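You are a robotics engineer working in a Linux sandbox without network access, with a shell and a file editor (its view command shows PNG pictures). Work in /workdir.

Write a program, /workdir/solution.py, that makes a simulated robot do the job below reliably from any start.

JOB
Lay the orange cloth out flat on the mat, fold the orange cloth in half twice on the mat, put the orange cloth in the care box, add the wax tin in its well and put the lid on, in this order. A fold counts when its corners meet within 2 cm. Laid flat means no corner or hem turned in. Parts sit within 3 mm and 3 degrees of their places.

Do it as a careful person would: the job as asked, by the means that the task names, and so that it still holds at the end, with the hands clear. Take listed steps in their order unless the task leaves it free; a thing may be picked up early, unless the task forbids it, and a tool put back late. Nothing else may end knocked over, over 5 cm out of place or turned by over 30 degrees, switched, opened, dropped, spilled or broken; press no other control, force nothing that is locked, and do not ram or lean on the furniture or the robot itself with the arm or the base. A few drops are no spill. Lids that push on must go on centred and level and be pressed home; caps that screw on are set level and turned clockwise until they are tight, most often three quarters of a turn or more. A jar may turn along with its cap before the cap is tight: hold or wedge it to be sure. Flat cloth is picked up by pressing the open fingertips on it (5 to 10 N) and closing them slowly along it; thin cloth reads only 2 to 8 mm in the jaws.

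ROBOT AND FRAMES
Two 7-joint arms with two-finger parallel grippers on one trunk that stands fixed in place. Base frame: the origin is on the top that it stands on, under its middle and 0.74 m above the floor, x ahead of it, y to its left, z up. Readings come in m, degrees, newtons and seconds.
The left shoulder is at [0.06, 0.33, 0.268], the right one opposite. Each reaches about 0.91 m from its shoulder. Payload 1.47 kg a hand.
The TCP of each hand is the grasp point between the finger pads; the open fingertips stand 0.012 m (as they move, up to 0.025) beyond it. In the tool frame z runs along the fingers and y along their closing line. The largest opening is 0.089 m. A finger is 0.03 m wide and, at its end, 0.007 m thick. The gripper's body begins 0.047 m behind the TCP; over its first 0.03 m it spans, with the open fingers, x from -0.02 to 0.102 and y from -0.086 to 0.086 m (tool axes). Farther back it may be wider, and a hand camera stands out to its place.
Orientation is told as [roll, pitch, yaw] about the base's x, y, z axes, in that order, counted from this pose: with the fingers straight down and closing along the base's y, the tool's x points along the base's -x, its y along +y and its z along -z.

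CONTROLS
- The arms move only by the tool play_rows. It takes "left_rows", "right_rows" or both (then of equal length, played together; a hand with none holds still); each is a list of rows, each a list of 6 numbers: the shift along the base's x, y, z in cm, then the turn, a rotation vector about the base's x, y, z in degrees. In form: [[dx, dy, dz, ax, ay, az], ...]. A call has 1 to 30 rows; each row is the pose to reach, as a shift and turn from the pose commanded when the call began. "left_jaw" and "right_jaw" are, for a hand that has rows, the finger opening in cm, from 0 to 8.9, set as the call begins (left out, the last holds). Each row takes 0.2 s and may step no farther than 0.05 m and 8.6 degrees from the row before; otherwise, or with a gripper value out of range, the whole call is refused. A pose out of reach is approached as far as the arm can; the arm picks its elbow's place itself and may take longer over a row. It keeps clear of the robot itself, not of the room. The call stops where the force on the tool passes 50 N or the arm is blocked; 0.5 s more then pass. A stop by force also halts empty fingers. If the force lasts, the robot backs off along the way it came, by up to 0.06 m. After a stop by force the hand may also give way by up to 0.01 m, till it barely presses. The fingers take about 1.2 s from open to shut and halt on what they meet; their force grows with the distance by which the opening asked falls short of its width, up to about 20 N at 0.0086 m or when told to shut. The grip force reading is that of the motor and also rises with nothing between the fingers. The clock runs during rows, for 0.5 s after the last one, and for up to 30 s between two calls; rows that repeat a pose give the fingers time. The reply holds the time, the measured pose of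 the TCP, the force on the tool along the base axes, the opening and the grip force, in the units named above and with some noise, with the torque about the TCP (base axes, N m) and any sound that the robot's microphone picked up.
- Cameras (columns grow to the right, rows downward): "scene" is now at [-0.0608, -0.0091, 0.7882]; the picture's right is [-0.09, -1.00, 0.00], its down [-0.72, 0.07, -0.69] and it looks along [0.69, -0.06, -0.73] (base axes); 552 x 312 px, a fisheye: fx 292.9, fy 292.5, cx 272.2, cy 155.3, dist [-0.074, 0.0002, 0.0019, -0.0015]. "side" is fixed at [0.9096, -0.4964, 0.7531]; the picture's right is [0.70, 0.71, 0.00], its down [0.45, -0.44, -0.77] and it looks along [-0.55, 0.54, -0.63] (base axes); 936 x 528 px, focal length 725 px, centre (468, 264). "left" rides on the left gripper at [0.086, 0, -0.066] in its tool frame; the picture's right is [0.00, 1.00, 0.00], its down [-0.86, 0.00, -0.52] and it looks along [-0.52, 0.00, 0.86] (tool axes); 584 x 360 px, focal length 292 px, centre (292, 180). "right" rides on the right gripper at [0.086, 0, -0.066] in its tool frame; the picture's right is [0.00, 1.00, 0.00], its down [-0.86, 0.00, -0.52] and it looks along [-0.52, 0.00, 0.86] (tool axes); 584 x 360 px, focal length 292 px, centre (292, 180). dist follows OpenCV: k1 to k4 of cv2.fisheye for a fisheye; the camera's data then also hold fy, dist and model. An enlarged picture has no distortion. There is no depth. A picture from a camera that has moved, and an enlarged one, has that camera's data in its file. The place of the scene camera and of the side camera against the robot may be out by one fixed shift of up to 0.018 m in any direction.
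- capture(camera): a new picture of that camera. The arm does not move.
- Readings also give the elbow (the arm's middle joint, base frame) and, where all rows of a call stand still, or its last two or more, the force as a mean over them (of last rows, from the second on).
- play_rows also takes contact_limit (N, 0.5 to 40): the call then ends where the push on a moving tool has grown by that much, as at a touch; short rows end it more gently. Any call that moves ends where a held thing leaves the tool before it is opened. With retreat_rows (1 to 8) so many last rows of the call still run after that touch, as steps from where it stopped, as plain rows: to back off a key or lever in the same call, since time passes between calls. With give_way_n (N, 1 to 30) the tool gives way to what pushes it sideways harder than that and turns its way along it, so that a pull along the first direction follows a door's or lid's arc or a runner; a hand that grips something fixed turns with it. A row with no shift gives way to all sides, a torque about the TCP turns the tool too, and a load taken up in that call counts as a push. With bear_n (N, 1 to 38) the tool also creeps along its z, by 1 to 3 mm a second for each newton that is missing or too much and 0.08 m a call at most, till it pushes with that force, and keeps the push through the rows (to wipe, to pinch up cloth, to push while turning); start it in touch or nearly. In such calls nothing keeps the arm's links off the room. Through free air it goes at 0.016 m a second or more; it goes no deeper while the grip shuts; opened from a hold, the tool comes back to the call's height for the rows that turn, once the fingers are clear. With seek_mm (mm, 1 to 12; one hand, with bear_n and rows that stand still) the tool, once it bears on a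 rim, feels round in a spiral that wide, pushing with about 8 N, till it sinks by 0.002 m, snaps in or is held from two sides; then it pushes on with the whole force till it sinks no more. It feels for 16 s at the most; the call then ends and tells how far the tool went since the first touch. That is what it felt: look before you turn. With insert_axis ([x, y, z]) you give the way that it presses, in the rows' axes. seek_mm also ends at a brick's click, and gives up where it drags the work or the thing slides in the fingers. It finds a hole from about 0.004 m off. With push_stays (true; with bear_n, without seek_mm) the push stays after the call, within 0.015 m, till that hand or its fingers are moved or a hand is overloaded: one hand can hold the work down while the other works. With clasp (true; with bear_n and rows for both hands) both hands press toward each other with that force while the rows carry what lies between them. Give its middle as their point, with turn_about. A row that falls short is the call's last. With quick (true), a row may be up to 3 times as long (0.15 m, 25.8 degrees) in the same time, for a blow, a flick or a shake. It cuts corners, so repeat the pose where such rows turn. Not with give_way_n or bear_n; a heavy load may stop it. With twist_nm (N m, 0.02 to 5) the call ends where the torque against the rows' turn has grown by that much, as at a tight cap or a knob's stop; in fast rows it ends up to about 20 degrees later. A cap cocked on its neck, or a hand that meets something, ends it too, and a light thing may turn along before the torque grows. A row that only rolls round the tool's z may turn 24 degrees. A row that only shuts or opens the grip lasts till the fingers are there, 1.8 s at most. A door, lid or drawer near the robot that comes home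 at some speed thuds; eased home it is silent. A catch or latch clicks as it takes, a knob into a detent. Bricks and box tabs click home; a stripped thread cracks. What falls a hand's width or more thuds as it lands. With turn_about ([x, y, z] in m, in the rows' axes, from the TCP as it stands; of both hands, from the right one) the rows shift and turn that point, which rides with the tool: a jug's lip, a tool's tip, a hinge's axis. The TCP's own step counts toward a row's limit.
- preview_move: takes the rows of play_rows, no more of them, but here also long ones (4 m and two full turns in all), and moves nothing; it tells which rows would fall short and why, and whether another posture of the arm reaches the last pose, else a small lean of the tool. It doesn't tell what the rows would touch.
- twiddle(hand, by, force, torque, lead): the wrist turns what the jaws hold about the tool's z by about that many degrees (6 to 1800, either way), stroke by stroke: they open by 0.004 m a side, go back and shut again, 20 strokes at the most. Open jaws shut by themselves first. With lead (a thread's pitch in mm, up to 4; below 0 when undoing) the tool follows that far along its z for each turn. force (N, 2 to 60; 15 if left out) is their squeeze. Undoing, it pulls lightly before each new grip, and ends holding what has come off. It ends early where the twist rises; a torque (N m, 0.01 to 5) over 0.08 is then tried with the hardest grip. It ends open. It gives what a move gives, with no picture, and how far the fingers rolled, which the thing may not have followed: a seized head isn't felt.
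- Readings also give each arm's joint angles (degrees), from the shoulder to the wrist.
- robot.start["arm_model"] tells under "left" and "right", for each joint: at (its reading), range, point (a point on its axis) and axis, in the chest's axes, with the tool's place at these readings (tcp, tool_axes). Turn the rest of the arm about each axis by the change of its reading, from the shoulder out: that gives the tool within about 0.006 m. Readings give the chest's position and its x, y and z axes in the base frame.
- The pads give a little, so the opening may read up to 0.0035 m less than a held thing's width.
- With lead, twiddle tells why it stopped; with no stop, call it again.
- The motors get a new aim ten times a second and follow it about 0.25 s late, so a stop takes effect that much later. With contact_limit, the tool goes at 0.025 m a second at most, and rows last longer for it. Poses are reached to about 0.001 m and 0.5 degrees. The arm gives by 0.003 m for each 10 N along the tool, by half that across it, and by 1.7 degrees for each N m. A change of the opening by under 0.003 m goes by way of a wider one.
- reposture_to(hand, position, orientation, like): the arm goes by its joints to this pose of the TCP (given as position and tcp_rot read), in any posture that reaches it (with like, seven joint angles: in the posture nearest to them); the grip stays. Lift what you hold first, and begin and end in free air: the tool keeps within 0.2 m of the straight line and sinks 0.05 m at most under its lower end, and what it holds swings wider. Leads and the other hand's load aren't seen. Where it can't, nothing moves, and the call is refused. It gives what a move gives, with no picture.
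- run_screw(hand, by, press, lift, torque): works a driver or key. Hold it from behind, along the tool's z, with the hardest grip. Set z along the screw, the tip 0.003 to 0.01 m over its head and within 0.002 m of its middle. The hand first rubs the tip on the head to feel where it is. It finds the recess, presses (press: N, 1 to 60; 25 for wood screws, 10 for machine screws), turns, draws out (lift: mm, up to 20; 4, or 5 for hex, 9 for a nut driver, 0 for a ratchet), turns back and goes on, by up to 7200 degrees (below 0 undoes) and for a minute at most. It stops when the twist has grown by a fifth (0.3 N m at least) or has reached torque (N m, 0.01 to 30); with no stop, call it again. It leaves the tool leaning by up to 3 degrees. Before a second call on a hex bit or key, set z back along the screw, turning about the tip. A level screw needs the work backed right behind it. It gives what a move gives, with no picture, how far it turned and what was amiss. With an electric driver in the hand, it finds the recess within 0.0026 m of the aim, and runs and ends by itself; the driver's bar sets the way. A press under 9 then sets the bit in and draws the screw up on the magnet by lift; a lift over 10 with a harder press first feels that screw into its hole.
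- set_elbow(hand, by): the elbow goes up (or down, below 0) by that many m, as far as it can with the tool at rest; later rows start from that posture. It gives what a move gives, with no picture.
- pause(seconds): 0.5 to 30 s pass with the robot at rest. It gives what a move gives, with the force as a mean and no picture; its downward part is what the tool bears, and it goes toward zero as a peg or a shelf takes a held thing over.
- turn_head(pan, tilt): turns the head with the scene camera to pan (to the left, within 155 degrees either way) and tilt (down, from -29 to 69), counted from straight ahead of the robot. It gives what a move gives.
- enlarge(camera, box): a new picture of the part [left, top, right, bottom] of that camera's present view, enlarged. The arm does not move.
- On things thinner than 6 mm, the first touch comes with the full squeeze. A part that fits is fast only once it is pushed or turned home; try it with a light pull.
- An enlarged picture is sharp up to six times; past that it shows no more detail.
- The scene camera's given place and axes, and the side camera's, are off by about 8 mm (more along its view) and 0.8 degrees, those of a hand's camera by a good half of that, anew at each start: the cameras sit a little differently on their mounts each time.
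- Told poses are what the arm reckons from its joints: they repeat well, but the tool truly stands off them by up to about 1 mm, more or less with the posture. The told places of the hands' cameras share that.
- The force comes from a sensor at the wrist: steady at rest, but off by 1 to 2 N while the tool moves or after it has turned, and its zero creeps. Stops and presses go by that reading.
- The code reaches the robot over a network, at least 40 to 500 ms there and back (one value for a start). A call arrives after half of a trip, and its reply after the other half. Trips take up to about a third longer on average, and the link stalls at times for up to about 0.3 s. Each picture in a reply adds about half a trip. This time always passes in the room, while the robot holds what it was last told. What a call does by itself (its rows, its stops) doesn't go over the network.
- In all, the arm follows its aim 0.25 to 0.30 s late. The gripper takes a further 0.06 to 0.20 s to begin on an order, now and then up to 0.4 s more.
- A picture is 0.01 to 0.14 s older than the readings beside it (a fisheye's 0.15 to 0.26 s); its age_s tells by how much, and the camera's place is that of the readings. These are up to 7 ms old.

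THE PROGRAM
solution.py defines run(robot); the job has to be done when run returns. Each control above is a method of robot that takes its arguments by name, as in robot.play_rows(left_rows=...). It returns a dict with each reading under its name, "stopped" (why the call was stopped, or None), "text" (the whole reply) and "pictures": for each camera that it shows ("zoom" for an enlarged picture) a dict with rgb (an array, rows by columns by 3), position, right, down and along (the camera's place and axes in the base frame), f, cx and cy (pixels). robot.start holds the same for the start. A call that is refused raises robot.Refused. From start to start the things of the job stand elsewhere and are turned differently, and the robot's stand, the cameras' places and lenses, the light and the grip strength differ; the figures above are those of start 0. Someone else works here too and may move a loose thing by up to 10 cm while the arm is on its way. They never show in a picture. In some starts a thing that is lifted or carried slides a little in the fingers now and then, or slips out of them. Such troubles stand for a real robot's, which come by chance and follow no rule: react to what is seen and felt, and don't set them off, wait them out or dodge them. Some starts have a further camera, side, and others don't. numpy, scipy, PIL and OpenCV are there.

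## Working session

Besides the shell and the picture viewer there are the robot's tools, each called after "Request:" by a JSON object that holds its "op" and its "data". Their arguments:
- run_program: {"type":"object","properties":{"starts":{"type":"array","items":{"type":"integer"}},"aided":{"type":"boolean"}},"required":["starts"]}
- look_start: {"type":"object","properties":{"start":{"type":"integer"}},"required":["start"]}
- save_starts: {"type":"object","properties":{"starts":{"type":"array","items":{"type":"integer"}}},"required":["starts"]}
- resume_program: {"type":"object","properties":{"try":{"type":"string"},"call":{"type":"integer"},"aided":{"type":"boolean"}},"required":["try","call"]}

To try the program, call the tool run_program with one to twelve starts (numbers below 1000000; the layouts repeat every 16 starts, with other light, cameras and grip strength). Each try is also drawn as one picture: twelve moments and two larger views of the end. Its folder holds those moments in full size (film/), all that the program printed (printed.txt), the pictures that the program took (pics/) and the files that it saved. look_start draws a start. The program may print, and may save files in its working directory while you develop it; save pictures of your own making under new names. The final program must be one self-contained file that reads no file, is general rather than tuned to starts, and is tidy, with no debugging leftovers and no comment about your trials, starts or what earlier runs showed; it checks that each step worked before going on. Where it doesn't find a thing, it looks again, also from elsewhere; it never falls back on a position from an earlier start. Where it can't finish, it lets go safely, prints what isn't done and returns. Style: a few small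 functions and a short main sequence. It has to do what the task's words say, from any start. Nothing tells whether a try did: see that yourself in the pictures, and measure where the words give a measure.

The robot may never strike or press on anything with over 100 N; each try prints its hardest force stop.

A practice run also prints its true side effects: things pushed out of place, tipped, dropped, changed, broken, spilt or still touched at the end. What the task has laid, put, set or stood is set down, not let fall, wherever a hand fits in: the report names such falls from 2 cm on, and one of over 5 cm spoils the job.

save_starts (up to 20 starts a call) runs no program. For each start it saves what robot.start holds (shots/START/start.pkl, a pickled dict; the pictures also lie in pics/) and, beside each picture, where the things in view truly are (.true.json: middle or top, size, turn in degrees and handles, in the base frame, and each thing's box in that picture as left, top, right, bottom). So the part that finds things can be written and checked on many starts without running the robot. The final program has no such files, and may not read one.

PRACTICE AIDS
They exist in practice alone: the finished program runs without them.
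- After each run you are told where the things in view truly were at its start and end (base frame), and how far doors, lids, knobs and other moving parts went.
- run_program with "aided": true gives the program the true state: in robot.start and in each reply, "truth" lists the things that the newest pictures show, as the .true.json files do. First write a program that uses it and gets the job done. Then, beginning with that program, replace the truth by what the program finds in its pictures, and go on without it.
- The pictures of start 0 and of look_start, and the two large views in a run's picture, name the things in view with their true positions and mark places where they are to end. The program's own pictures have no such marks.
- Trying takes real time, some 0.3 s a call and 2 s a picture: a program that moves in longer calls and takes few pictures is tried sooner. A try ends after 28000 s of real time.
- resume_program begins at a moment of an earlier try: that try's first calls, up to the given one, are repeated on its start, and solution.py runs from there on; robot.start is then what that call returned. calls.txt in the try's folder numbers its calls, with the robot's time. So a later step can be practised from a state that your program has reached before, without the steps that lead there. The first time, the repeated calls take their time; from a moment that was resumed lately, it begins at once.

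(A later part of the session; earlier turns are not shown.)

```bash
cd /workdir && cat fin/a_head.py && cat fin/b_vision.py
```

```text
"""Lay the cloth flat, fold it twice, pack it and the wax tin into the care box, put the lid on."""
from collections import namedtuple
from contextlib import suppress
from itertools import permutations, product

import cv2
import numpy as np
from scipy.ndimage import gaussian_filter1d, minimum_filter1d
from scipy.optimize import least_squares
from scipy.spatial.transform import Rotation

HANDS = ('left', 'right')
SHOULDER = {'left': np.array([.06, .33]), 'right': np.array([.06, -.33])}
SHOULDER_Z = .268
FINGERS_DOWN = np.diag([-1., 1., -1.])
CAMERA_IN_TOOL = np.array([.086, 0., -.066])
UP = np.array([0., 0., 1.])


class Trouble(Exception):
    """A step that could not be done."""


# ---------------------------------------------------------------- geometry

def wrap(degrees):
    return (degrees + 180) % 360 - 180


def way(degrees):
    """Unit vector in the table's plane."""
    return np.array([np.cos(np.radians(degrees)), np.sin(np.radians(degrees))])


def heading(v):
    return np.degrees(np.arctan2(v[1], v[0]))


def norm(v):
    return np.linalg.norm(v, axis=-1)


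def unit(v):
    return v / norm(v)[..., None]


def cross(a, b):
    return a[..., 0] * b[..., 1] - a[..., 1] * b[..., 0]


def at(xy, z):
    """Points of the table's plane, raised to a height."""
    xy = np.asarray(xy, float)[..., :2]
    return np.concatenate([xy, np.broadcast_to(z, xy.shape[:-1])[..., None]], -1)


def turn(rotvec):
    return Rotation.from_rotvec(rotvec).as_matrix()


def leaning(degrees, toward):
    """The turn that swings hanging fingers toward a heading."""
    return turn(np.radians(degrees) * at(way(toward - 90), 0))


def hand_down(facing, lean=0, toward=None):
    """Tool axes with the fingers down and the camera's side facing a heading."""
    upright = turn(np.radians(facing + 180) * UP) @ FINGERS_DOWN
    return leaning(lean, facing if toward is None else toward) @ upright


# ---------------------------------------------------------------- pictures

# Colours as log(red/green), log(blue/green) against the table's own colour: middle and spread.
TINTS = {'table': ((0., 0.), (.11, .15)), 'mat': ((.15, .38), (.12, .15)),
         'wood': ((.35, .08), (.13, .2)), 'brass': ((.47, -.9), (.2, .55))}


def chroma(rgb):
    smooth = cv2.GaussianBlur(rgb.astype(np.float32), (0, 0), .8) + 2
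    return np.log(smooth[..., [0, 2]] / smooth[..., [1]])


def sample(image, uv):
    uv = np.asarray(uv, np.float32) - .5
    return cv2.remap(image, uv[..., 0], uv[..., 1], cv2.INTER_LINEAR)


class Camera:
    """What is learnt about a hand camera: the error of its mount and its colour cast."""

    def __init__(self):
        self.mount = np.zeros(6)
        self.greens = []

    def balance(self, rgb):
        tint = chroma(rgb).reshape(-1, 2)
        green = tint[(tint < -.12).all(1)]
        if len(green) > .1 * len(tint) and len(self.greens) < 5:
            self.greens.append(np.median(green, 0))
        return np.median(self.greens, 0) if self.greens else np.array([-.3, -.23])


class View:
    """One picture of a hand camera."""

    def __init__(self, picture, camera):
        self.rgb, self.camera = picture['rgb'], camera
        self.focal, self.middle = picture['f'], np.array([picture['cx'], picture['cy']])
        self.told_place = np.array(picture['position'])
        self.told_axes = np.array([picture[k] for k in ('right', 'down', 'along')])
        self.tint = chroma(self.rgb) - camera.balance(self.rgb).astype(np.float32)
        rows, columns = np.indices(self.rgb.shape[:2])
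        across, down = (columns - self.middle[0]) / self.focal, (rows - self.middle[1]) / self.focal
        self.clear = ((down < .15) | (abs(across) < .33)).astype(np.float32)

    def place(self):
        return self.told_place + self.camera.mount[3:] @ self.told_axes

    def axes(self):
        return turn(self.camera.mount[:3]) @ self.told_axes

    def project(self, points):
        local = (points - self.place()) @ self.axes().T
        return self.middle + self.focal * local[..., :2] / np.maximum(local[..., 2:], 1e-3)

    def like(self, colour):
        """How much each pixel looks like that colour, from 0 to 1."""
        middle, spread = TINTS[colour]
        return np.exp(-(((self.tint - middle) / spread) ** 2).sum(-1) ** 2).astype(np.float32)


class Map:
    """A square grid on a level plane; columns run along x, rows along y."""

    def __init__(self, middle, half, cell, z):
        self.origin, self.cell = np.asarray(middle, float) - half, cell
        self.size = int(2 * half / cell)
        self.points = at(self.xy(np.dstack(np.indices((self.size, self.size))[::-1])), z)

    def xy(self, pixel):
        return self.origin + np.asarray(pixel) * self.cell

    def pixel(self, xy):
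        return (np.asarray(xy)[..., :2] - self.origin) / self.cell

    def draw(self, view, image):
        return sample(image, view.project(self.points))

    def blend(self, views, colour, unseen):
        total, weight = .01 * unseen, .01
        for view in views:
            steep = ((view.place()[2] / norm(self.points - view.place())) ** 8).astype(np.float32)
            seen = self.draw(view, view.clear) * steep
            total, weight = total + seen * self.draw(view, view.like(colour)), weight + seen
        return total / weight


class Thing:
    """A rigid thing with an upright outline, at x, y and a turn in degrees."""

    def __init__(self, name, colour, size, foot, top, pattern, round=False):
        self.name, self.colour, self.foot, self.top = name, colour, foot, top
        self.half, self.pattern, self.round = np.array(size) / 2, pattern, round
        self.pose = np.zeros(3)

    @property
    def xy(self):
        return self.pose[:2].copy()

    @property
    def yaw(self):
        return self.pose[2]

    def axes(self):
        return np.array([way(self.yaw), way(self.yaw + 90)])

    def point(self, local):
        return self.xy + np.asarray(local) @ self.axes()

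    def local(self, xy):
        return (np.asarray(xy)[..., :2] - self.xy) @ self.axes().T

    def outline(self):
        """Points round the outline and their outward directions, in the thing's own axes."""
        if self.round:
            outward = way(np.arange(0, 360, 6)).T
            return outward * self.half, outward
        outward = np.repeat(way(np.arange(0, 360, 90)).T, 20, 0)
        along = np.tile(np.linspace(-.92, .92, 20), 4)[:, None] * outward[:, ::-1]
        return (outward + along) * self.half, outward


def locate(thing, views, middle, half, avoid=()):
    """Sets the thing roughly where its pattern of colours fits best; returns the fit, up to 1."""
    grid = Map(middle, half, .005, thing.top)
    layers = {part[0]: grid.blend(views, part[0], .3) for part in thing.pattern}
    free = np.ones((grid.size, grid.size), bool)
    for other, distance in avoid:
        free &= norm(grid.points[..., :2] - other) > distance
    reach = int((norm(thing.half) + .03) / grid.cell)
    offsets = (np.dstack(np.indices((2 * reach + 1,) * 2)[::-1]) - reach) * grid.cell
    best = -1
    for yaw in [0] if thing.round else range(0, 360, 3):
        local, score = offsets @ np.array([way(yaw), way(yaw + 90)]).T, free
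        for colour, wanted, inside in thing.pattern:
            kernel = inside(local[..., 0], local[..., 1]).astype(np.float32)
            share = cv2.filter2D(layers[colour], -1, kernel / kernel.sum(), borderType=cv2.BORDER_CONSTANT)
            score = score * (share if wanted else 1 - share)
        if score.max() > best:
            best = score.max()
            thing.pose = np.r_[grid.xy(np.unravel_index(score.argmax(), score.shape)[::-1]), yaw]
    return max(best, 0) ** (1 / len(thing.pattern))


def edges(thing, view, reach):
    """Finds the thing's silhouette within reach pixels of where it is expected."""
    local, outward = thing.outline()
    outward, xy = outward @ thing.axes(), thing.point(local)
    z = np.where(((view.place()[:2] - xy) * outward).sum(1) > 0, thing.foot, thing.top)
    uv = view.project(at(xy, z))
    along = unit(view.project(at(xy + .001 * outward[:, ::-1] * [-1, 1], z)) - uv + 1e-9)
    normal = along[:, ::-1] * [-1, 1]
    steps = np.arange(-reach - 2.5, reach + 2.6, .5)
    lines = uv[:, None] + steps[:, None] * normal[:, None]
    colour, like = sample(view.rgb.astype(np.float32), lines), sample(view.like(thing.colour), lines)
    change = norm(colour[:, 7:-3] - colour[:, 3:-7])
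    score = change * np.clip(like[:, :-10] - like[:, 10:], 0, 1)
    peak = abs(steps[5:-5] - steps[5:-5][score.argmax(1)][:, None]) <= 1.5
    weight = peak * change ** 4 + 1e-9
    found = uv + normal * ((weight * steps[5:-5]).sum(1) / weight.sum(1))[:, None]
    good = (score.max(1) > 8) & (sample(view.clear, lines).min(1) > .9)
    return local[good], z[good], found[good], normal[good]


def refine(things, views, calibrate=False):
    """Fits the things, and on request the camera's mount, to the edges seen; returns the share that fits."""
    camera = views[0].camera
    for reach in (12, 6, 3, 2):
        hits = [(thing, view, *edges(thing, view, reach)) for thing in things for view in views]
        start = np.concatenate([thing.pose for thing in things] + [camera.mount] * calibrate)
        scale = np.r_[[.01, .01, 3.] * len(things), [.008] * 6 * calibrate]

        def misses(step):
            values = start + step * scale
            for k, thing in enumerate(things):
                thing.pose = values[3 * k:3 * k + 3]
            if calibrate:
                camera.mount = values[-6:]
            return np.concatenate([((view.project(at(thing.point(local), z)) - found) * normal).sum(1)
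                                   for thing, view, local, z, found, normal in hits] + [.3 * step])

        fit = least_squares(misses, np.zeros(len(start)), loss='cauchy', f_scale=reach / 5)
        left = misses(fit.x)[:-len(start)]
    return (abs(left) < 1).sum() / sum(len(thing.outline()[0]) for thing in things)


def patch(x0, x1, y0, y1):
    return lambda x, y: (x > x0) & (x < x1) & (y > y0) & (y < y1)


def band(half_x, half_y, width):
    return lambda x, y: abs(np.maximum(abs(x) - half_x, abs(y) - half_y) - width / 2) < width / 2


def make_things():
    mat = Thing('mat', 'mat', (.39, .39), 0, .003, [
        ('mat', True, patch(-.19, .19, -.19, .19)),
        ('table', True, band(.195, .195, .015)), ('table', False, band(.17, .17, .02))])
    box = Thing('care box', 'wood', (.211, .262), 0, .056, [
        ('wood', True, band(.095, .121, .01)), ('wood', True, patch(-.105, .105, .121, .131)),
        ('mat', False, patch(-.1, .1, -.125, .06)), ('wood', False, patch(-.085, .055, .075, .115)),
        ('table', False, patch(-.1, .1, -.125, .06)), ('table', False, patch(-.095, .095, .07, .13)),
        ('wood', False, band(.11, .135, .02))])
    lid = Thing('lid', 'wood', (.211, .262), .005, .013, [
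        ('wood', True, patch(-.085, .085, -.11, .11)), ('wood', True, band(.085, .11, .02)),
        ('wood', False, band(.107, .133, .015))])
    tin = Thing('wax tin', 'brass', (.046, .046), 0, .032, [
        ('brass', True, lambda x, y: np.hypot(x, y) < .021),
        ('brass', False, lambda x, y: abs(np.hypot(x, y) - .04) < .008)], round=True)
    return mat, box, lid, tin
```

```bash
cd /workdir && cat fin/c_motion.py && cat fin/d_find.py
```

```text
# ---------------------------------------------------------------- moving

WIDE = .089
STILL = [0.] * 6


def finger_reach(opening):
    """How far the fingertips stand beyond the TCP."""
    return .025 - .013 * (opening / WIDE) ** 3


def tip_pose(tip, axes, opening=0):
    return tip - axes[:, 2] * finger_reach(opening), axes


def bearing(hand, point):
    return heading(np.asarray(point)[:2] - SHOULDER[hand])


def stretch(hand, position, axes):
    """Distance from the shoulder to the wrist for a pose of the tool."""
    arm = position - .247 * axes[:, 2] - at(SHOULDER[hand], SHOULDER_Z)
    return norm(arm - .076 * unit(arm - axes[:, 2] * (arm @ axes[:, 2])))


def leaned(hand, tip, axes, toward=None, most=50):
    """Tool axes, leaning toward or away from a heading no more than the reach to a point demands, or None."""
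    for lean in sorted(range(-most, most + 1), key=abs):
        tilted = leaning(lean, bearing(hand, tip) if toward is None else toward) @ axes
        if .17 < stretch(hand, tip_pose(tip, tilted)[0], tilted) < .625:
            return tilted
    return None


def split(axes):
    """Tool axes as the camera side's heading and a rotation vector of lean."""
    normal = np.cross(-UP, axes[:, 2])
    lean = normal * np.arctan2(norm(normal), -axes[2, 2]) / max(norm(normal), 1e-9)
    return heading((turn(-lean) @ axes)[:, 0]), lean


def swing(before, after):
    return Rotation.from_matrix(after @ before.T).as_rotvec()


def rows_needed(before, after, step):
    return max(norm(after[0] - before[0]) / step, np.degrees(norm(swing(before[1], after[1]))) / 8)


class Rig:
    """The robot's controls in terms of poses: (TCP position, tool axes)."""

    def __init__(self, robot):
        self.robot, self.state = robot, robot.start
        self.cameras = {hand: Camera() for hand in HANDS}

    def position(self, hand):
        return np.array(self.state[hand + '_position'], float)

    def axes(self, hand):
        return Rotation.from_euler('xyz', self.state[hand + '_tcp_rot'], degrees=True).as_matrix() @ FINGERS_DOWN

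    def pose(self, hand):
        return self.position(hand), self.axes(hand)

    def opening(self, hand):
        return self.state[hand + '_opening']

    def force(self, hand):
        return np.array(self.state[hand + '_contact_force'], float)

    def tip(self, hand):
        return self.position(hand) + self.axes(hand)[:, 2] * finger_reach(self.opening(hand))

    def command(self, rows, jaw=None, **options):
        """One call of play_rows; returns why it stopped, or an empty text."""
        for hand in rows:
            options[hand + '_rows'] = np.round(rows[hand], 3).tolist()
            if jaw is not None:
                options[hand + '_jaw'] = round(100 * jaw, 2)
        self.state = self.robot.play_rows(**options)
        return self.state['stopped'] or ''

    def hold(self, hands, rows, jaw=None, **options):
        return self.command({hand: [STILL] * rows for hand in hands}, jaw, **options)

    def follow(self, paths, jaw=None, **options):
        """Plays a list of poses for each hand."""
        base = {hand: self.pose(hand) for hand in paths}
        while any(paths.values()):
            stop = self.command({hand: [[*100 * (position - base[hand][0]), *np.degrees(swing(base[hand][1], axes))]
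                                        for position, axes in path[:30]] for hand, path in paths.items()},
                                jaw, **options)
            if not stop:
                done, base = 30, {hand: path[:30][-1] for hand, path in paths.items()}
            elif 'left the tool' in stop and all(self.opening(hand) > .012 for hand in paths):
                base = {hand: self.pose(hand) for hand in paths}
                done = np.argmin(sum(np.array([rows_needed(base[hand], pose, .04) for pose in path])
                                     for hand, path in paths.items()))
            else:
                return stop
            paths = {hand: path[done:] for hand, path in paths.items()}
        return ''

    def move(self, waypoints, step=.04, jaw=None, **options):
        """Goes straight through each hand's waypoints, the hands keeping time with each other."""
        paths = {hand: [self.pose(hand)] for hand in waypoints}
        for poses in zip(*waypoints.values()):
            legs = {hand: (paths[hand][-1], pose) for hand, pose in zip(waypoints, poses)}
            count = int(max(rows_needed(*leg, step) for leg in legs.values())) + 1
            for hand, ((start, before), (end, after)) in legs.items():
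                paths[hand] += [(start + share * (end - start), turn(share * swing(before, after)) @ before)
                                for share in np.arange(1, count + 1) / count]
        return self.follow({hand: path[1:] for hand, path in paths.items()}, jaw, **options)

    def shift(self, hands, *offsets, **options):
        """Moves the hands by offsets from where they are now."""
        return self.move({hand: [(self.position(hand) + offset, self.axes(hand)) for offset in offsets]
                          for hand in hands}, **options)

    def arc(self, hand, position, axes):
        """The way to a pose round the shoulder, with the wrist's turn kept in range, as a function of 0 to 1."""
        ends = []
        for point, (facing, lean) in ((self.position(hand), split(self.axes(hand))), (position, split(axes))):
            side = bearing(hand, point)
            ends.append(np.r_[norm(point[:2] - SHOULDER[hand]), side, point[2], wrap(facing - side), lean])
        wrist = self.state[hand + '_joint angles'][6] * (1 if hand == 'left' else -1)
        ends[0][3] = wrist + wrap(ends[0][3] - wrist)

        def pose(share):
            radius, side, z, twist, *lean = ends[0] + share * (ends[1] - ends[0])
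            return at(SHOULDER[hand] + radius * way(side), z), turn(lean) @ hand_down(side + twist)
        return pose

    def travel(self, goals, jaw=None, step=.048):
        """Takes each hand through free air to its goal and checks that it arrived."""
        arcs = {hand: self.arc(hand, *goal) for hand, goal in goals.items()}
        count = int(max(20 * rows_needed(arc(k / 20), arc((k + 1) / 20), step)
                        for arc in arcs.values() for k in range(20))) + 1
        stop = self.follow({hand: [arc((k + 1) / count) for k in range(count)] for hand, arc in arcs.items()}, jaw)
        self.expect(goals, stop)
        for hand in goals:
            self.raise_elbow(hand)

    def raise_elbow(self, hand):
        """Brings an elbow that has strayed sideways back over its arm."""
        elbow = np.array(self.state[hand + '_elbow'][:2]) - SHOULDER[hand]
        if abs(cross(way(bearing(hand, self.position(hand) - .25 * self.axes(hand)[:, 2])), elbow)) > .07:
            with suppress(self.robot.Refused):
                self.state = self.robot.set_elbow(hand=hand, by=.15); log('   elbow', hand, elbow, self.state[hand + '_elbow'], self.state[hand + '_joint angles'])

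    def expect(self, goals, stop=''):
        for hand, goal in goals.items():
            if rows_needed(self.pose(hand), goal, .015) > 1:
                raise Trouble(f'the {hand} hand did not get to its place {stop}')

    def view(self, hand):
        return View(self.robot.capture(camera=hand)['pictures'][hand], self.cameras[hand])

    def zoom(self, hand, view, point, half):
        """An enlarged view of what lies within half of a point."""
        pixels = half * view.focal / norm(point - view.place())
        middle, reach = view.project(point), np.array([1.62, 1.]) * pixels
        box = np.clip([middle - reach, middle + reach], 0, view.rgb.shape[1::-1])
        reply = self.robot.enlarge(camera=hand, box=box.astype(int).ravel().tolist())
        return View(reply['pictures']['zoom'], self.cameras[hand])

    def look(self, hand, xy, height, twist=0, lean=21):
        """A view from above a point, or from as near to that as the arm comfortably gets."""
        side = bearing(hand, xy)
        axes = hand_down(side + twist, lean)
        for radius in sorted(np.arange(.25, .75, .01), key=lambda r: abs(r - norm(xy - SHOULDER[hand]))):
            position = at(SHOULDER[hand] + radius * way(side), height) - axes @ CAMERA_IN_TOOL
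            if .2 < stretch(hand, position, axes) < .6:
                break
        self.travel({hand: (position, axes)}, WIDE)
        return self.view(hand)


def let_go(rig, hands, opening, rise=.1):
    rig.hold(hands, 2, jaw=opening)
    rig.shift(hands, .02 * UP, rise * UP, step=.035)


def press(rig, hands, force):
    for _ in range(4):
        rig.hold(hands, 2, bear_n=force)
        if all(rig.force(hand)[2] > .55 * force for hand in hands):
            return


# ---------------------------------------------------------------- finding things

PARKED = {'left': (np.array([.33, .45, .3]), hand_down(20)), 'right': (np.array([.3, -.45, .3]), hand_down(-20))}
WORK_AREA = np.array([.35, .15]), .7


def other(hand):
    return HANDS[hand == 'left']


def park(rig, hand):
    if norm(rig.position(hand) - PARKED[hand][0]) > .02:
        rig.travel({hand: PARKED[hand]})


def sweep(rig, hand, sides=(80, 15, -45), radius=.35):
    """Views of the table from high above, round the hand's shoulder."""
    park(rig, other(hand))
    sign = 1 if hand == 'left' else -1
    return [rig.look(hand, SHOULDER[hand] + radius * way(sign * side), .55) for side in sides]


def wide_searches(rig):
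    """Ever more views of the table, for as long as the caller asks for them."""
    views = []
    for hand, sides, radius in (('left', (80, 15, -45), .35), ('right', (20, -35), .3), ('left', (-30, 10, 50), .5)):
        views += sweep(rig, hand, sides, radius)
        yield views


def face_front(mat, views):
    """Turns the mat's frame so that its -y side is the one at the table's edge."""
    grid = Map(mat.xy, .5, .01, 0)
    table, local = grid.blend(views, 'table', 0), mat.local(grid.points)
    beyond = [table[local @ way(side - 90) > .23].mean() + (way(mat.yaw + side - 90)[0] < 0) for side in (0, 90, 180, 270)]
    mat.pose[2] = wrap(mat.yaw + 90 * np.argmin(beyond))


def survey(rig, mat, loose):
    """Finds the mat, calibrates the left camera on it, and notes roughly where the loose things are."""
    for views in wide_searches(rig):
        if locate(mat, views, *WORK_AREA) > .65:
            break
    else:
        raise Trouble('the mat was not found')
    park(rig, 'right')
    spot = SHOULDER['left'] + max(.33, norm(mat.xy - SHOULDER['left'])) * unit(mat.xy - SHOULDER['left'])
    views = views + [rig.look('left', spot, .5, -65), rig.look('left', spot, .45, 65)]
    refine([mat], [view for view in views if view.camera is rig.cameras['left']], calibrate=True)
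    face_front(mat, views)
    for thing in loose:
        locate(thing, views, *WORK_AREA)
    return views


def sight(thing, view, near):
    """Fits the thing to one view, about a place where it is expected; tells whether it is there."""
    return locate(thing, [view], near, .17 + norm(thing.half)) > .65 and refine([thing], [view]) > .5


def find(rig, thing, height, hand='left'):
    """Measures the thing from straight above, searching the table if it is not where it was last seen."""
    searches = wide_searches(rig)
    for _ in range(6):
        expected = thing.xy
        park(rig, other(hand))
        view = rig.look(hand, expected, height)
        if not sight(thing, view, expected):
            if locate(thing, next(searches, [view]), *WORK_AREA) < .5:
                thing.pose[:2] = expected
        elif norm(thing.xy - expected) < .04:
            return view
    raise Trouble(f'the {thing.name} was not found')
```

```bash
cd /workdir && cat fin/e_cloth.py && cat fin/z_debug.py && cat src/g1.py
```

```text
# ---------------------------------------------------------------- seeing the cloth

SIDE = .295
Tip = namedtuple('Tip', 'xy angle inward')


def orange(view):
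    """Which pixels show the cloth."""
    red, blue = view.tint[..., 0], view.tint[..., 1]
    strong = (red > .6) & (red - blue > 1)
    redness = view.rgb[..., 0].astype(np.float32) - view.rgb[..., 1] * np.exp(view.camera.balance(view.rgb)[0] + .15)
    level = np.percentile(redness[strong], 60) if strong.any() else 255
    return (np.clip(redness / level, 0, 1) * (red > .4) * (red - blue > .5)).astype(np.float32)


class Cloth:
    """The cloth's outline from above, in counter-clockwise steps of 2 mm."""

    def __init__(self, view, near, z=.005, half=.36):
        self.view, self.grid = view, Map(near, half, .001, z)
        mask = (self.grid.draw(view, orange(view)) > .45).astype(np.uint8)
        mask = cv2.morphologyEx(mask, cv2.MORPH_CLOSE, np.ones((7, 7), np.uint8))
        contours = cv2.findContours(mask, cv2.RETR_EXTERNAL, cv2.CHAIN_APPROX_NONE)[0]
        contour = max(contours, key=cv2.contourArea, default=np.zeros((1, 1, 2), np.int32))
        self.share = cv2.contourArea(contour) * (self.grid.cell / SIDE) ** 2
        if self.share > .05:
            self.mask = cv2.drawContours(np.zeros_like(mask), [contour], -1, 1, -1).astype(np.float32)
            self.middle = self.grid.xy(np.argwhere(self.mask).mean(0)[::-1])
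            ring = self.grid.xy(gaussian_filter1d(contour[::-1, 0].astype(float), 1.5, axis=0, mode='wrap'))
            length = np.cumsum(norm(ring - np.roll(ring, 1, 0)))
            self.outline = np.array([np.interp(np.arange(0, length[-1], .002), length, v) for v in ring.T]).T

    def covers(self, xy):
        return sample(self.mask, self.grid.pixel(xy) + .5)

    def tips(self):
        """The points of the outline that stick out."""
        def angles(steps):
            back, ahead = (np.roll(self.outline, k, 0) - self.outline for k in (steps, -steps))
            return np.degrees(np.arctan2(cross(ahead, back), (ahead * back).sum(1))) % 360

        def inward(xy):
            around = way(np.arange(0, 360, 6)).T * np.array([.02, .035, .05])[:, None, None]
            return heading((around * self.covers(xy + around)[..., None]).sum((0, 1)))
        angle = (angles(8) + angles(20)) / 2
        sharpest = (angle < 145) & (angle <= minimum_filter1d(angle, 25, mode='wrap'))
        return [Tip(xy, degrees, inward(xy)) for xy, degrees in zip(self.outline[sharpest], angle[sharpest])]

    def quad(self):
        """The corners of four straight lines fitted to the outline."""
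        corners = cv2.boxPoints(cv2.minAreaRect(self.outline.astype(np.float32)))
        for _ in range(2):
            starts, ways = corners, unit(np.roll(corners, -1, 0) - corners)
            side = abs(cross(ways, self.outline[:, None] - starts)).argmin(1)
            if np.bincount(side, minlength=4).min() < 5:
                break
            lines = np.array([cv2.fitLine(self.outline[side == k].astype(np.float32), cv2.DIST_L1, 0, 1e-4, 1e-4)[:, 0]
                              for k in range(4)])
            ways, starts, before = lines[:, :2], lines[:, 2:], np.roll(lines, 1, 0)
            corners = starts + ways * (cross(before[:, 2:] - starts, before[:, :2]) / cross(ways, before[:, :2]))[:, None]
        return corners

    def is_flat(self):
        corners = self.quad()
        gaps = norm(corners[:, None] - self.outline).min(1)
        return self.share > .97 and norm(corners - np.roll(corners, 1, 0)).min() > .965 * SIDE and gaps.max() < .008


def spot_cloth(views):
    """Where the views show most of the cloth's colour."""
    grid = Map(*WORK_AREA, .005, .01)
    amount = cv2.GaussianBlur(sum(grid.draw(view, orange(view)) for view in views), (0, 0), 8)
    return grid.xy(np.unravel_index(amount.argmax(), amount.shape)[::-1])


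def see_cloth(rig, near):
    """The cloth from straight above; the table is searched if it is not near the given place."""
    searches = wide_searches(rig)
    for _ in range(5):
        hand = 'left' if near[1] > -.04 else 'right'
        park(rig, other(hand))
        cloth = Cloth(rig.look(hand, near, .54, lean=26), near)
        if cloth.share <= .05:
            near = spot_cloth(next(searches, [cloth.view]))
        elif norm(cloth.middle - near) > .13:
            near = cloth.middle
        else:
            return cloth
    raise Trouble('the cloth was not found')


# ---------------------------------------------------------------- handling the cloth

CLOTH_TOP, TABLE_EDGE = .0045, .21
SIGNS = {'left': 1, 'right': -1}


def work_spot(mat):
    """The place on the mat, near its middle, where both hands work with ease."""
    away = mat.xy - SHOULDER['left']
    return mat.xy + np.clip(max(0, .4 - norm(away)) * unit(away), -.035, .035)


def pitched(hand, xy, facing):
    """Tool axes that put both fingertips on the table, or None."""
    return leaned(hand, at(xy, CLOTH_TOP), hand_down(facing), facing, 32)


def touch_down(rig, grips, opening, force):
    """Presses the open fingertips on the cloth; grips gives each hand's place and tool axes."""
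    def poses(gap):
        return {hand: tip_pose(at(xy, CLOTH_TOP + gap + .015 * abs(axes[2, 0])), axes, opening)
                for hand, (xy, axes) in grips.items()}
    rig.travel(poses(.09), opening)
    rig.move({hand: [pose] for hand, pose in poses(.04).items()}, .03)
    rig.move({hand: [pose] for hand, pose in poses(.002).items()}, .01, contact_limit=9)
    if max(rig.tip(hand)[2] for hand in grips) > .03:
        rig.shift(grips, .1 * UP)
        raise Trouble('something is in the way of the fingers')
    press(rig, grips, force)


def has_cloth(rig, hands):
    return all(.001 < rig.opening(hand) < .025 for hand in hands)


def pinch(rig, grips, opening):
    """Gathers cloth between the fingers; tells whether every hand has some."""
    touch_down(rig, grips, opening, 9)
    rig.hold(grips, 4, jaw=0, bear_n=9); st(rig, 'pinch', grips)
    if has_cloth(rig, grips):
        return True
    let_go(rig, grips, opening)
    return False


class Hold:
    """One or two hands that hold the cloth and carry it as one."""

    def __init__(self, rig, hands, upright=False):
        self.rig, self.hands = rig, list(hands)
        self.middle = np.mean([rig.tip(hand)[:2] for hand in hands], 0)
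        self.line = heading(rig.tip('left') - rig.tip('right'))
        self.axes = {hand: hand_down(split(rig.axes(hand))[0]) if upright else rig.axes(hand) for hand in hands}
        self.span = self.spacing()

    def spacing(self):
        return norm(self.rig.tip('left') - self.rig.tip('right')) * (len(self.hands) - 1)

    def go(self, keys, step=.035, **options):
        """Each key is a place, a height, a turn about the vertical and a further tilt as a matrix."""
        waypoints = {hand: [] for hand in self.hands}
        for (xy, z, spin, tilt), hand in product(keys, self.hands):
            tip = at(xy + SIGNS[hand] * self.span / 2 * way(self.line + spin), z)
            axes = leaned(hand, tip, tilt @ turn(np.radians(spin) * UP) @ self.axes[hand])
            if axes is None:
                raise Trouble(f'the {hand} hand cannot reach that far with the cloth')
            waypoints[hand].append(tip_pose(tip, axes))
        return self.rig.move(waypoints, step, **options)

    def lift(self, xy, z, spin):
        self.go([(self.middle + share * (xy - self.middle), height * z, share * spin, np.eye(3))
                 for share, height in ((0, .15), (.2, .55), (.5, .85), (.75, 1), (1, 1))], .045)

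    def tighten(self, xy, z, spin, most):
        """Draws the hands apart until the cloth between them is taut."""
        self.span = most
        self.go([(xy, z, spin, np.eye(3))], .005, contact_limit=1.5)
        self.span = self.spacing() - .005

    def lay(self, end, toward, spin, profile):
        """Lays the hanging cloth down; the profile gives the way left to go, the height and the roll."""
        self.go([(end - left * way(toward), z, spin, leaning(roll, toward)) for left, z, roll in profile])

    def release(self, opening, toward):
        self.rig.hold(self.hands, 2, jaw=opening)
        self.rig.shift(self.hands, *(at(reach * way(toward), z) for reach, z in ((.045, .012), (.05, .1))), step=.025)


# ---------------------------------------------------------------- laying the cloth flat

def grip_choices(mat, hand, tip, spin=None):
    """Ways to pinch the cloth at a tip, as (cost, place, tool axes); spin is the turn that the hand must still allow."""
    xy, choices = tip.xy + np.interp(tip.angle, (70, 100), (.033, .04)) * way(tip.inward), []
    for skew in range(0, 360, 20):
        facing = tip.inward + skew
        axes = pitched(hand, xy, facing)
        twist = wrap(facing - bearing(hand, xy))
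        later = twist if spin is None else twist + spin + wrap(bearing(hand, xy) - bearing(hand, work_spot(mat)))
        if axes is not None and max(abs(twist), abs(later)) < 140 and mat.local(xy)[1] > .025 - TABLE_EDGE:
            choices.append((1.5 * np.sin(np.radians(skew)) ** 2 + 2 * abs(axes[2, 0]), xy, axes))
    return sorted(choices, key=lambda choice: choice[0])


def tip_grips(mat, right, left):
    """Grips at two tips that leave the hands room beside each other, or None."""
    along = unit(left.xy - right.xy)
    spin = wrap(mat.yaw - heading(along))

    def room(axes, inward):
        return max(.06, .12 * max(axes[:2, 0] @ inward, 0) + .086 * abs(axes[:2, 1] @ inward)) - .07 * axes[:2, 2] @ inward

    plans = [(a[0] + b[0], {'left': a[1:], 'right': b[1:]})
             for a, b in product(grip_choices(mat, 'left', left, spin), grip_choices(mat, 'right', right, spin))
             if norm(a[1] - b[1]) > .015 + room(a[2], -along) + room(b[2], along)]
    return min(plans, key=lambda plan: plan[0])[1] if plans else None


def hem_grips(cloth, mat, right, left):
    """Grips just inside two clean corners that close square to the hem between them, or None."""
    line = heading(left.xy - right.xy)
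    feet = np.array(list(product((-.013, 0, .013), (-.035, -.03, .03, .035)))) @ np.array([way(line), way(line + 90)])
    grips = {}
    for hand, tip in (('left', left), ('right', right)):
        places = Map(tip.xy, .06, .002, 0).points[..., :2].reshape(-1, 2)
        xy = places[(norm(places - tip.xy) - .4 * cloth.covers(places[:, None] + feet).mean(1)).argmin()]
        grips[hand] = xy, pitched(hand, xy, line)
        if grips[hand][1] is None or abs(wrap(line - bearing(hand, xy))) > 150:
            return None
    return grips


def draw_out(rig, mat, hand):
    """Lets the cloth hang from one hand and drags it out over the mat; a corner ends up trailing."""
    park(rig, other(hand))
    toward = (mat.yaw + 90) / 2
    end = work_spot(mat) + .15 * way(toward)
    start = at(end - .5 * way(toward), .4)
    rig.shift([hand], max(.01, .22 - rig.tip(hand)[2]) * UP)
    if has_cloth(rig, [hand]):
        rig.travel({hand: tip_pose(start, leaned(hand, start, hand_down(bearing(hand, end))))})
        Hold(rig, [hand], upright=True).lay(end, toward, 0, ((.42, .33, 0), (.3, .24, 0), (.17, .15, 0), (.07, .075, 0), (0, .015, 0)))
    if not has_cloth(rig, [hand]):
        return 'lost', []
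    let_go(rig, [hand], .04)
    return 'trail', [end]


def trail(rig, cloth, mat, handled, chance):
    """Picks the cloth up by the tip that is likeliest a corner, and drags it out."""
    def cost(tip):
        return tip.angle / 40 - norm(tip.xy - np.mean(handled or [cloth.middle], 0)) / .05 + chance.normal(0, .3)
    for tip, hand in product(sorted(cloth.tips(), key=cost), ('right', 'left')):
        choices = grip_choices(mat, hand, tip)
        if choices and norm(tip.xy - SHOULDER[hand]) < .7 and abs(bearing(hand, tip.xy) + 10 * SIGNS[hand]) < 82:
            dbg(rig, cloth, {hand: choices[0][1:]}, .05, 'trail')
            park(rig, other(hand))
            return draw_out(rig, mat, hand) if pinch(rig, {hand: choices[0][1:]}, .05) else ('lost', [])
    raise Trouble('the cloth is out of reach')


def spread(rig, mat, grips, kind):
    """Hangs the cloth between both hands and lays it toward the table's edge, a hem even over that edge."""
    if not pinch(rig, grips, .06 if kind == 'hem' else .05):
        return 'lost', []
    hold, toward, side = Hold(rig, HANDS, upright=True), mat.yaw - 90, mat.local(work_spot(mat))[0]
    end, length, low = (mat.point([side, -.235]), .305, .004) if kind == 'hem' else (mat.point([2 * side, -.18]), .265, .014)
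    spin = wrap(mat.yaw - hold.line)
    hold.span -= .004
    hold.lift(end - length * way(toward), .31, spin); span0 = hold.span
    if has_cloth(rig, HANDS):
        hold.tighten(end - length * way(toward), .31, spin, .37); log('   span', span0, hold.span); st(rig, 'taut')
    holding = [hand for hand in HANDS if has_cloth(rig, [hand])]
    if len(holding) < 2:
        return draw_out(rig, mat, holding[0]) if holding else ('lost', [])
    hold.lay(end, toward, spin, [(share * length, z, 0) for share, z in
                                 ((1, .27), (.8, .225), (.5, .15), (.25, .075), (.07, .028), (0, low))])
    handled = [rig.tip(hand)[:2] for hand in HANDS]
    hold.release(.03, toward)
    return kind, handled


def pair_plans(cloth, mat, last, handled, chance):
    """Pairs of tips that may be two corners, as (cost, kind, right tip, left tip), the likeliest first."""
    plans = []
    for right, left in permutations(cloth.tips(), 2):
        along, angles = left.xy - right.xy, np.array([right.angle, left.angle])
        length, offsets = norm(along), cross(unit(along), cloth.outline - right.xy)
        bulge, body_ahead = min(offsets.max(), -offsets.min()), offsets.mean() < 0
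        stale = np.array([any(norm(tip.xy - place) < .1 for place in handled) for tip in (right, left)])
        doubt = (np.maximum(angles - 108, 0) / (20 + 30 * stale)).sum() + (0, .5, 2)[stale.sum()] + chance.normal(0, .15)
        if abs(wrap(heading(along) - (mat.yaw + 90) / 2)) > 88 or length < .19:
            continue
        if cloth.share > .68 and length > .27 and bulge < .015 and abs(angles - 100).max() < 20 and body_ahead:
            plans.append((doubt + abs(wrap(heading(along) - mat.yaw)) / 60 - 1, 'hem', right, left))
        plans.append((doubt + max(.28 - length, 2 * (length - .31), 0) / .05 + bulge / .03 + (last == 'trail'), 'side', right, left))
        if last == 'trail':
            plans.append((doubt + max(.34 - length, 0) / .035, 'diagonal', right, left))
    return sorted((plan for plan in plans if plan[0] < 3.5), key=lambda plan: plan[0])


def draw_in(rig, cloth, mat):
    """Slides a cloth whose far hem hangs over the table's edge on to the mat, if the rest of it is flat."""
    corners = cloth.quad()
    right, left = sorted(corners[np.argsort(mat.local(corners)[:, 1])[2:]], key=lambda corner: mat.local(corner)[0])
    gaps = norm(np.array([right, left])[:, None] - cloth.outline).min(1)
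    if norm(left - right) < .965 * SIDE or gaps.max() > .008 or cloth.share < .6:
        return False
    along, front = unit(left - right), way(mat.yaw - 90)
    slide = mat.xy + .8 * (work_spot(mat) - mat.xy) - SIDE / 2 * front - (left + right) / 2
    places = {'left': left - .055 * along + .035 * front, 'right': right + .055 * along + .035 * front}
    grips = {hand: (xy, leaned(hand, at(xy + slide - .03 * front, 0), hand_down(mat.yaw - 90), mat.yaw - 90))
             for hand, xy in places.items()}
    dbg(rig, cloth, grips, .07, 'draw')
    touch_down(rig, grips, .07, 7)
    rig.command({hand: [[*100 * share * slide, 0, 0, 0, 0] for share in np.arange(1, 16) / 15] for hand in HANDS}, bear_n=7); st(rig, 'drawn')
    rig.shift(HANDS, .1 * UP)
    return True


def lay_flat(rig, mat, near, chance):
    """Works on the cloth until it lies flat on the mat."""
    last, handled = '', []
    for _ in range(9):
        cloth = see_cloth(rig, near)
        if cloth.is_flat() and abs(mat.local(cloth.outline)).max() < mat.half[0] + .003:
            dbg(rig, cloth, {}, 0, 'FLAT')
            return cloth
        near = work_spot(mat)
        if last == 'hem' and draw_in(rig, cloth, mat):
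            last, handled = '', []
            continue
        for cost, kind, right, left in pair_plans(cloth, mat, last, handled, chance) if norm(cloth.middle - near) < .2 else []:
            grips = hem_grips(cloth, mat, right, left) if kind == 'hem' else tip_grips(mat, right, left)
            if grips:
                dbg(rig, cloth, grips, .06 if kind == 'hem' else .05, '%s %.1f' % (kind, cost))
                move = spread(rig, mat, grips, kind)
                break
            log('   no grips', kind, cost)
        else:
            move = trail(rig, cloth, mat, handled, chance)
        last, handled = move if move[0] != 'lost' else (last, handled)
    raise Trouble('the cloth did not come to lie flat')



# ======== debug wrapper (not part of the final program)
import pickle
np.set_printoptions(precision=4, suppress=True, linewidth=160)
_log=open('log.txt','w'); _tr=open('trace.txt','w'); _print=print
def log(*a): _print(*a,file=_log,flush=True)
class Spy:
    def __init__(s,robot): s.r=robot; s.start=robot.start; s.Refused=robot.Refused; s.truth={}; s.take(robot.start); s.n=0; s.clock=0
    def take(s,r):
        for t in r.get('truth') or []: s.truth[t['name']+('' if 'centre' in t else '_top')]=t
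    def __getattr__(s,name):
        f=getattr(s.r,name)
        def g(**k):
            r=f(**k); s.n+=1; s.take(r)
            if 'left_position' in r and name not in('capture','enlarge','preview_move'):
                s.clock=r['clock']; _tr.write('%.1f '%r['clock']+' | '.join('%s %s F%s o%s q%s'%tuple(r[h+k] for k in ('_position','_tcp_rot','_contact_force','_opening','_joint angles')) for h in HANDS)+' #%d\n'%s.n); _tr.flush()
            if r.get('stopped'): log('   STOP #%d'%s.n,r['clock'],r['stopped'][:130])
            return r
        return g
def sidezoom(rig,p,half=.07,cam='side'):
    if 'side' not in rig.robot.start['pictures'] and not hasattr(rig,'sp'):
        try: rig.sp=rig.robot.capture(camera='side')['pictures']['side']
        except Exception: return
    sp=rig.sp if hasattr(rig,'sp') else rig.robot.start['pictures']['side']
    d=np.array(p,float)-sp['position']; z=d@sp['along']; c=np.array([d@sp['right'],d@sp['down']])*sp['f']/z+[sp['cx'],sp['cy']]; k=half*sp['f']/z
    try: rig.robot.enlarge(camera='side',box=[int(v) for v in (max(0,c[0]-k*1.77),max(0,c[1]-k),min(935,c[0]+k*1.77),min(527,c[1]+k))])
    except Exception as e: log('zoom refused')
def st(rig,tag,hs=HANDS): log('  ',tag,[(rig.tip(h),rig.state[h+'_contact_force'],rig.opening(h)) for h in hs],rig.state['clock'])
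def true_pose(rig,thing):
    t=rig.robot.truth[{'mat':'mat_top','lid':'box lid'}.get(thing.name,thing.name)]; return np.r_[t.get('centre',t.get('top'))[:2],t['yaw']]
_N=[0]
def own(rig,tag=''):
    t=rig.robot.truth.get('orange cloth')
    if not t: return None
    c=np.array(t['own_corners']); log('   own',tag,t['own_corners'],t['lies_open'],t['top_z']); return c
def dbg(rig,cloth,grips,w,txt,half=.27):
    g=Map(cloth.middle,half,.001,.005); im=np.ascontiguousarray(g.draw(cloth.view,cloth.view.rgb)[::-1,::-1].transpose(1,0,2))
    I=lambda p:tuple((g.size-1-g.pixel(p)[::-1]).round().astype(int).tolist())
    for t,a,_ in cloth.tips(): cv2.putText(im,'%d'%a,I(t),0,.6,(255,255,255),2)
    log('#%d call %d t %.0f'%(_N[0],rig.robot.n,rig.state['clock']),txt,'share %.3f'%cloth.share); c=own(rig)
    if cloth.share>.6: q=cloth.quad(); log('   quad',norm(q-np.roll(q,1,0)),norm(q[:,None]-cloth.outline).min(1))
    if c is not None:
        for k,p in enumerate(c): cv2.circle(im,I(p),6,(0,255,255),2)
    for h,(p,R) in grips.items():
        x,y=unit(R[:2,0]),unit(R[:2,1])
        for sg in (-1,1): cv2.line(im,I(p+sg*y*(w/2+.0035)-x*.015),I(p+sg*y*(w/2+.0035)+x*.015),(255,0,255) if h=='left' else (60,120,255),6)
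    cv2.putText(im,txt,(5,g.size-10),0,1.3,(255,255,0),3)
    cv2.imwrite('dbg_%02d.png'%_N[0],im[...,::-1]); _N[0]+=1
def quick(robot):
    rig=Rig(Spy(robot)); mat,box,lid,tin=make_things()
    views=survey(rig,mat,[box,lid,tin]); log('mat',mat.pose,rig.cameras['left'].mount.tolist(),rig.cameras['left'].greens[0])
    return rig,mat,box,lid,tin,views
def run(robot):
    rig,mat,box,lid,tin,views=quick(robot)
    chance=np.random.default_rng(0)
    try: lay_flat(rig,mat,spot_cloth(views),chance); print('flat',_N[0],rig.state['clock'])
    except Trouble as e: log('TROUBLE',e); print(e)
```

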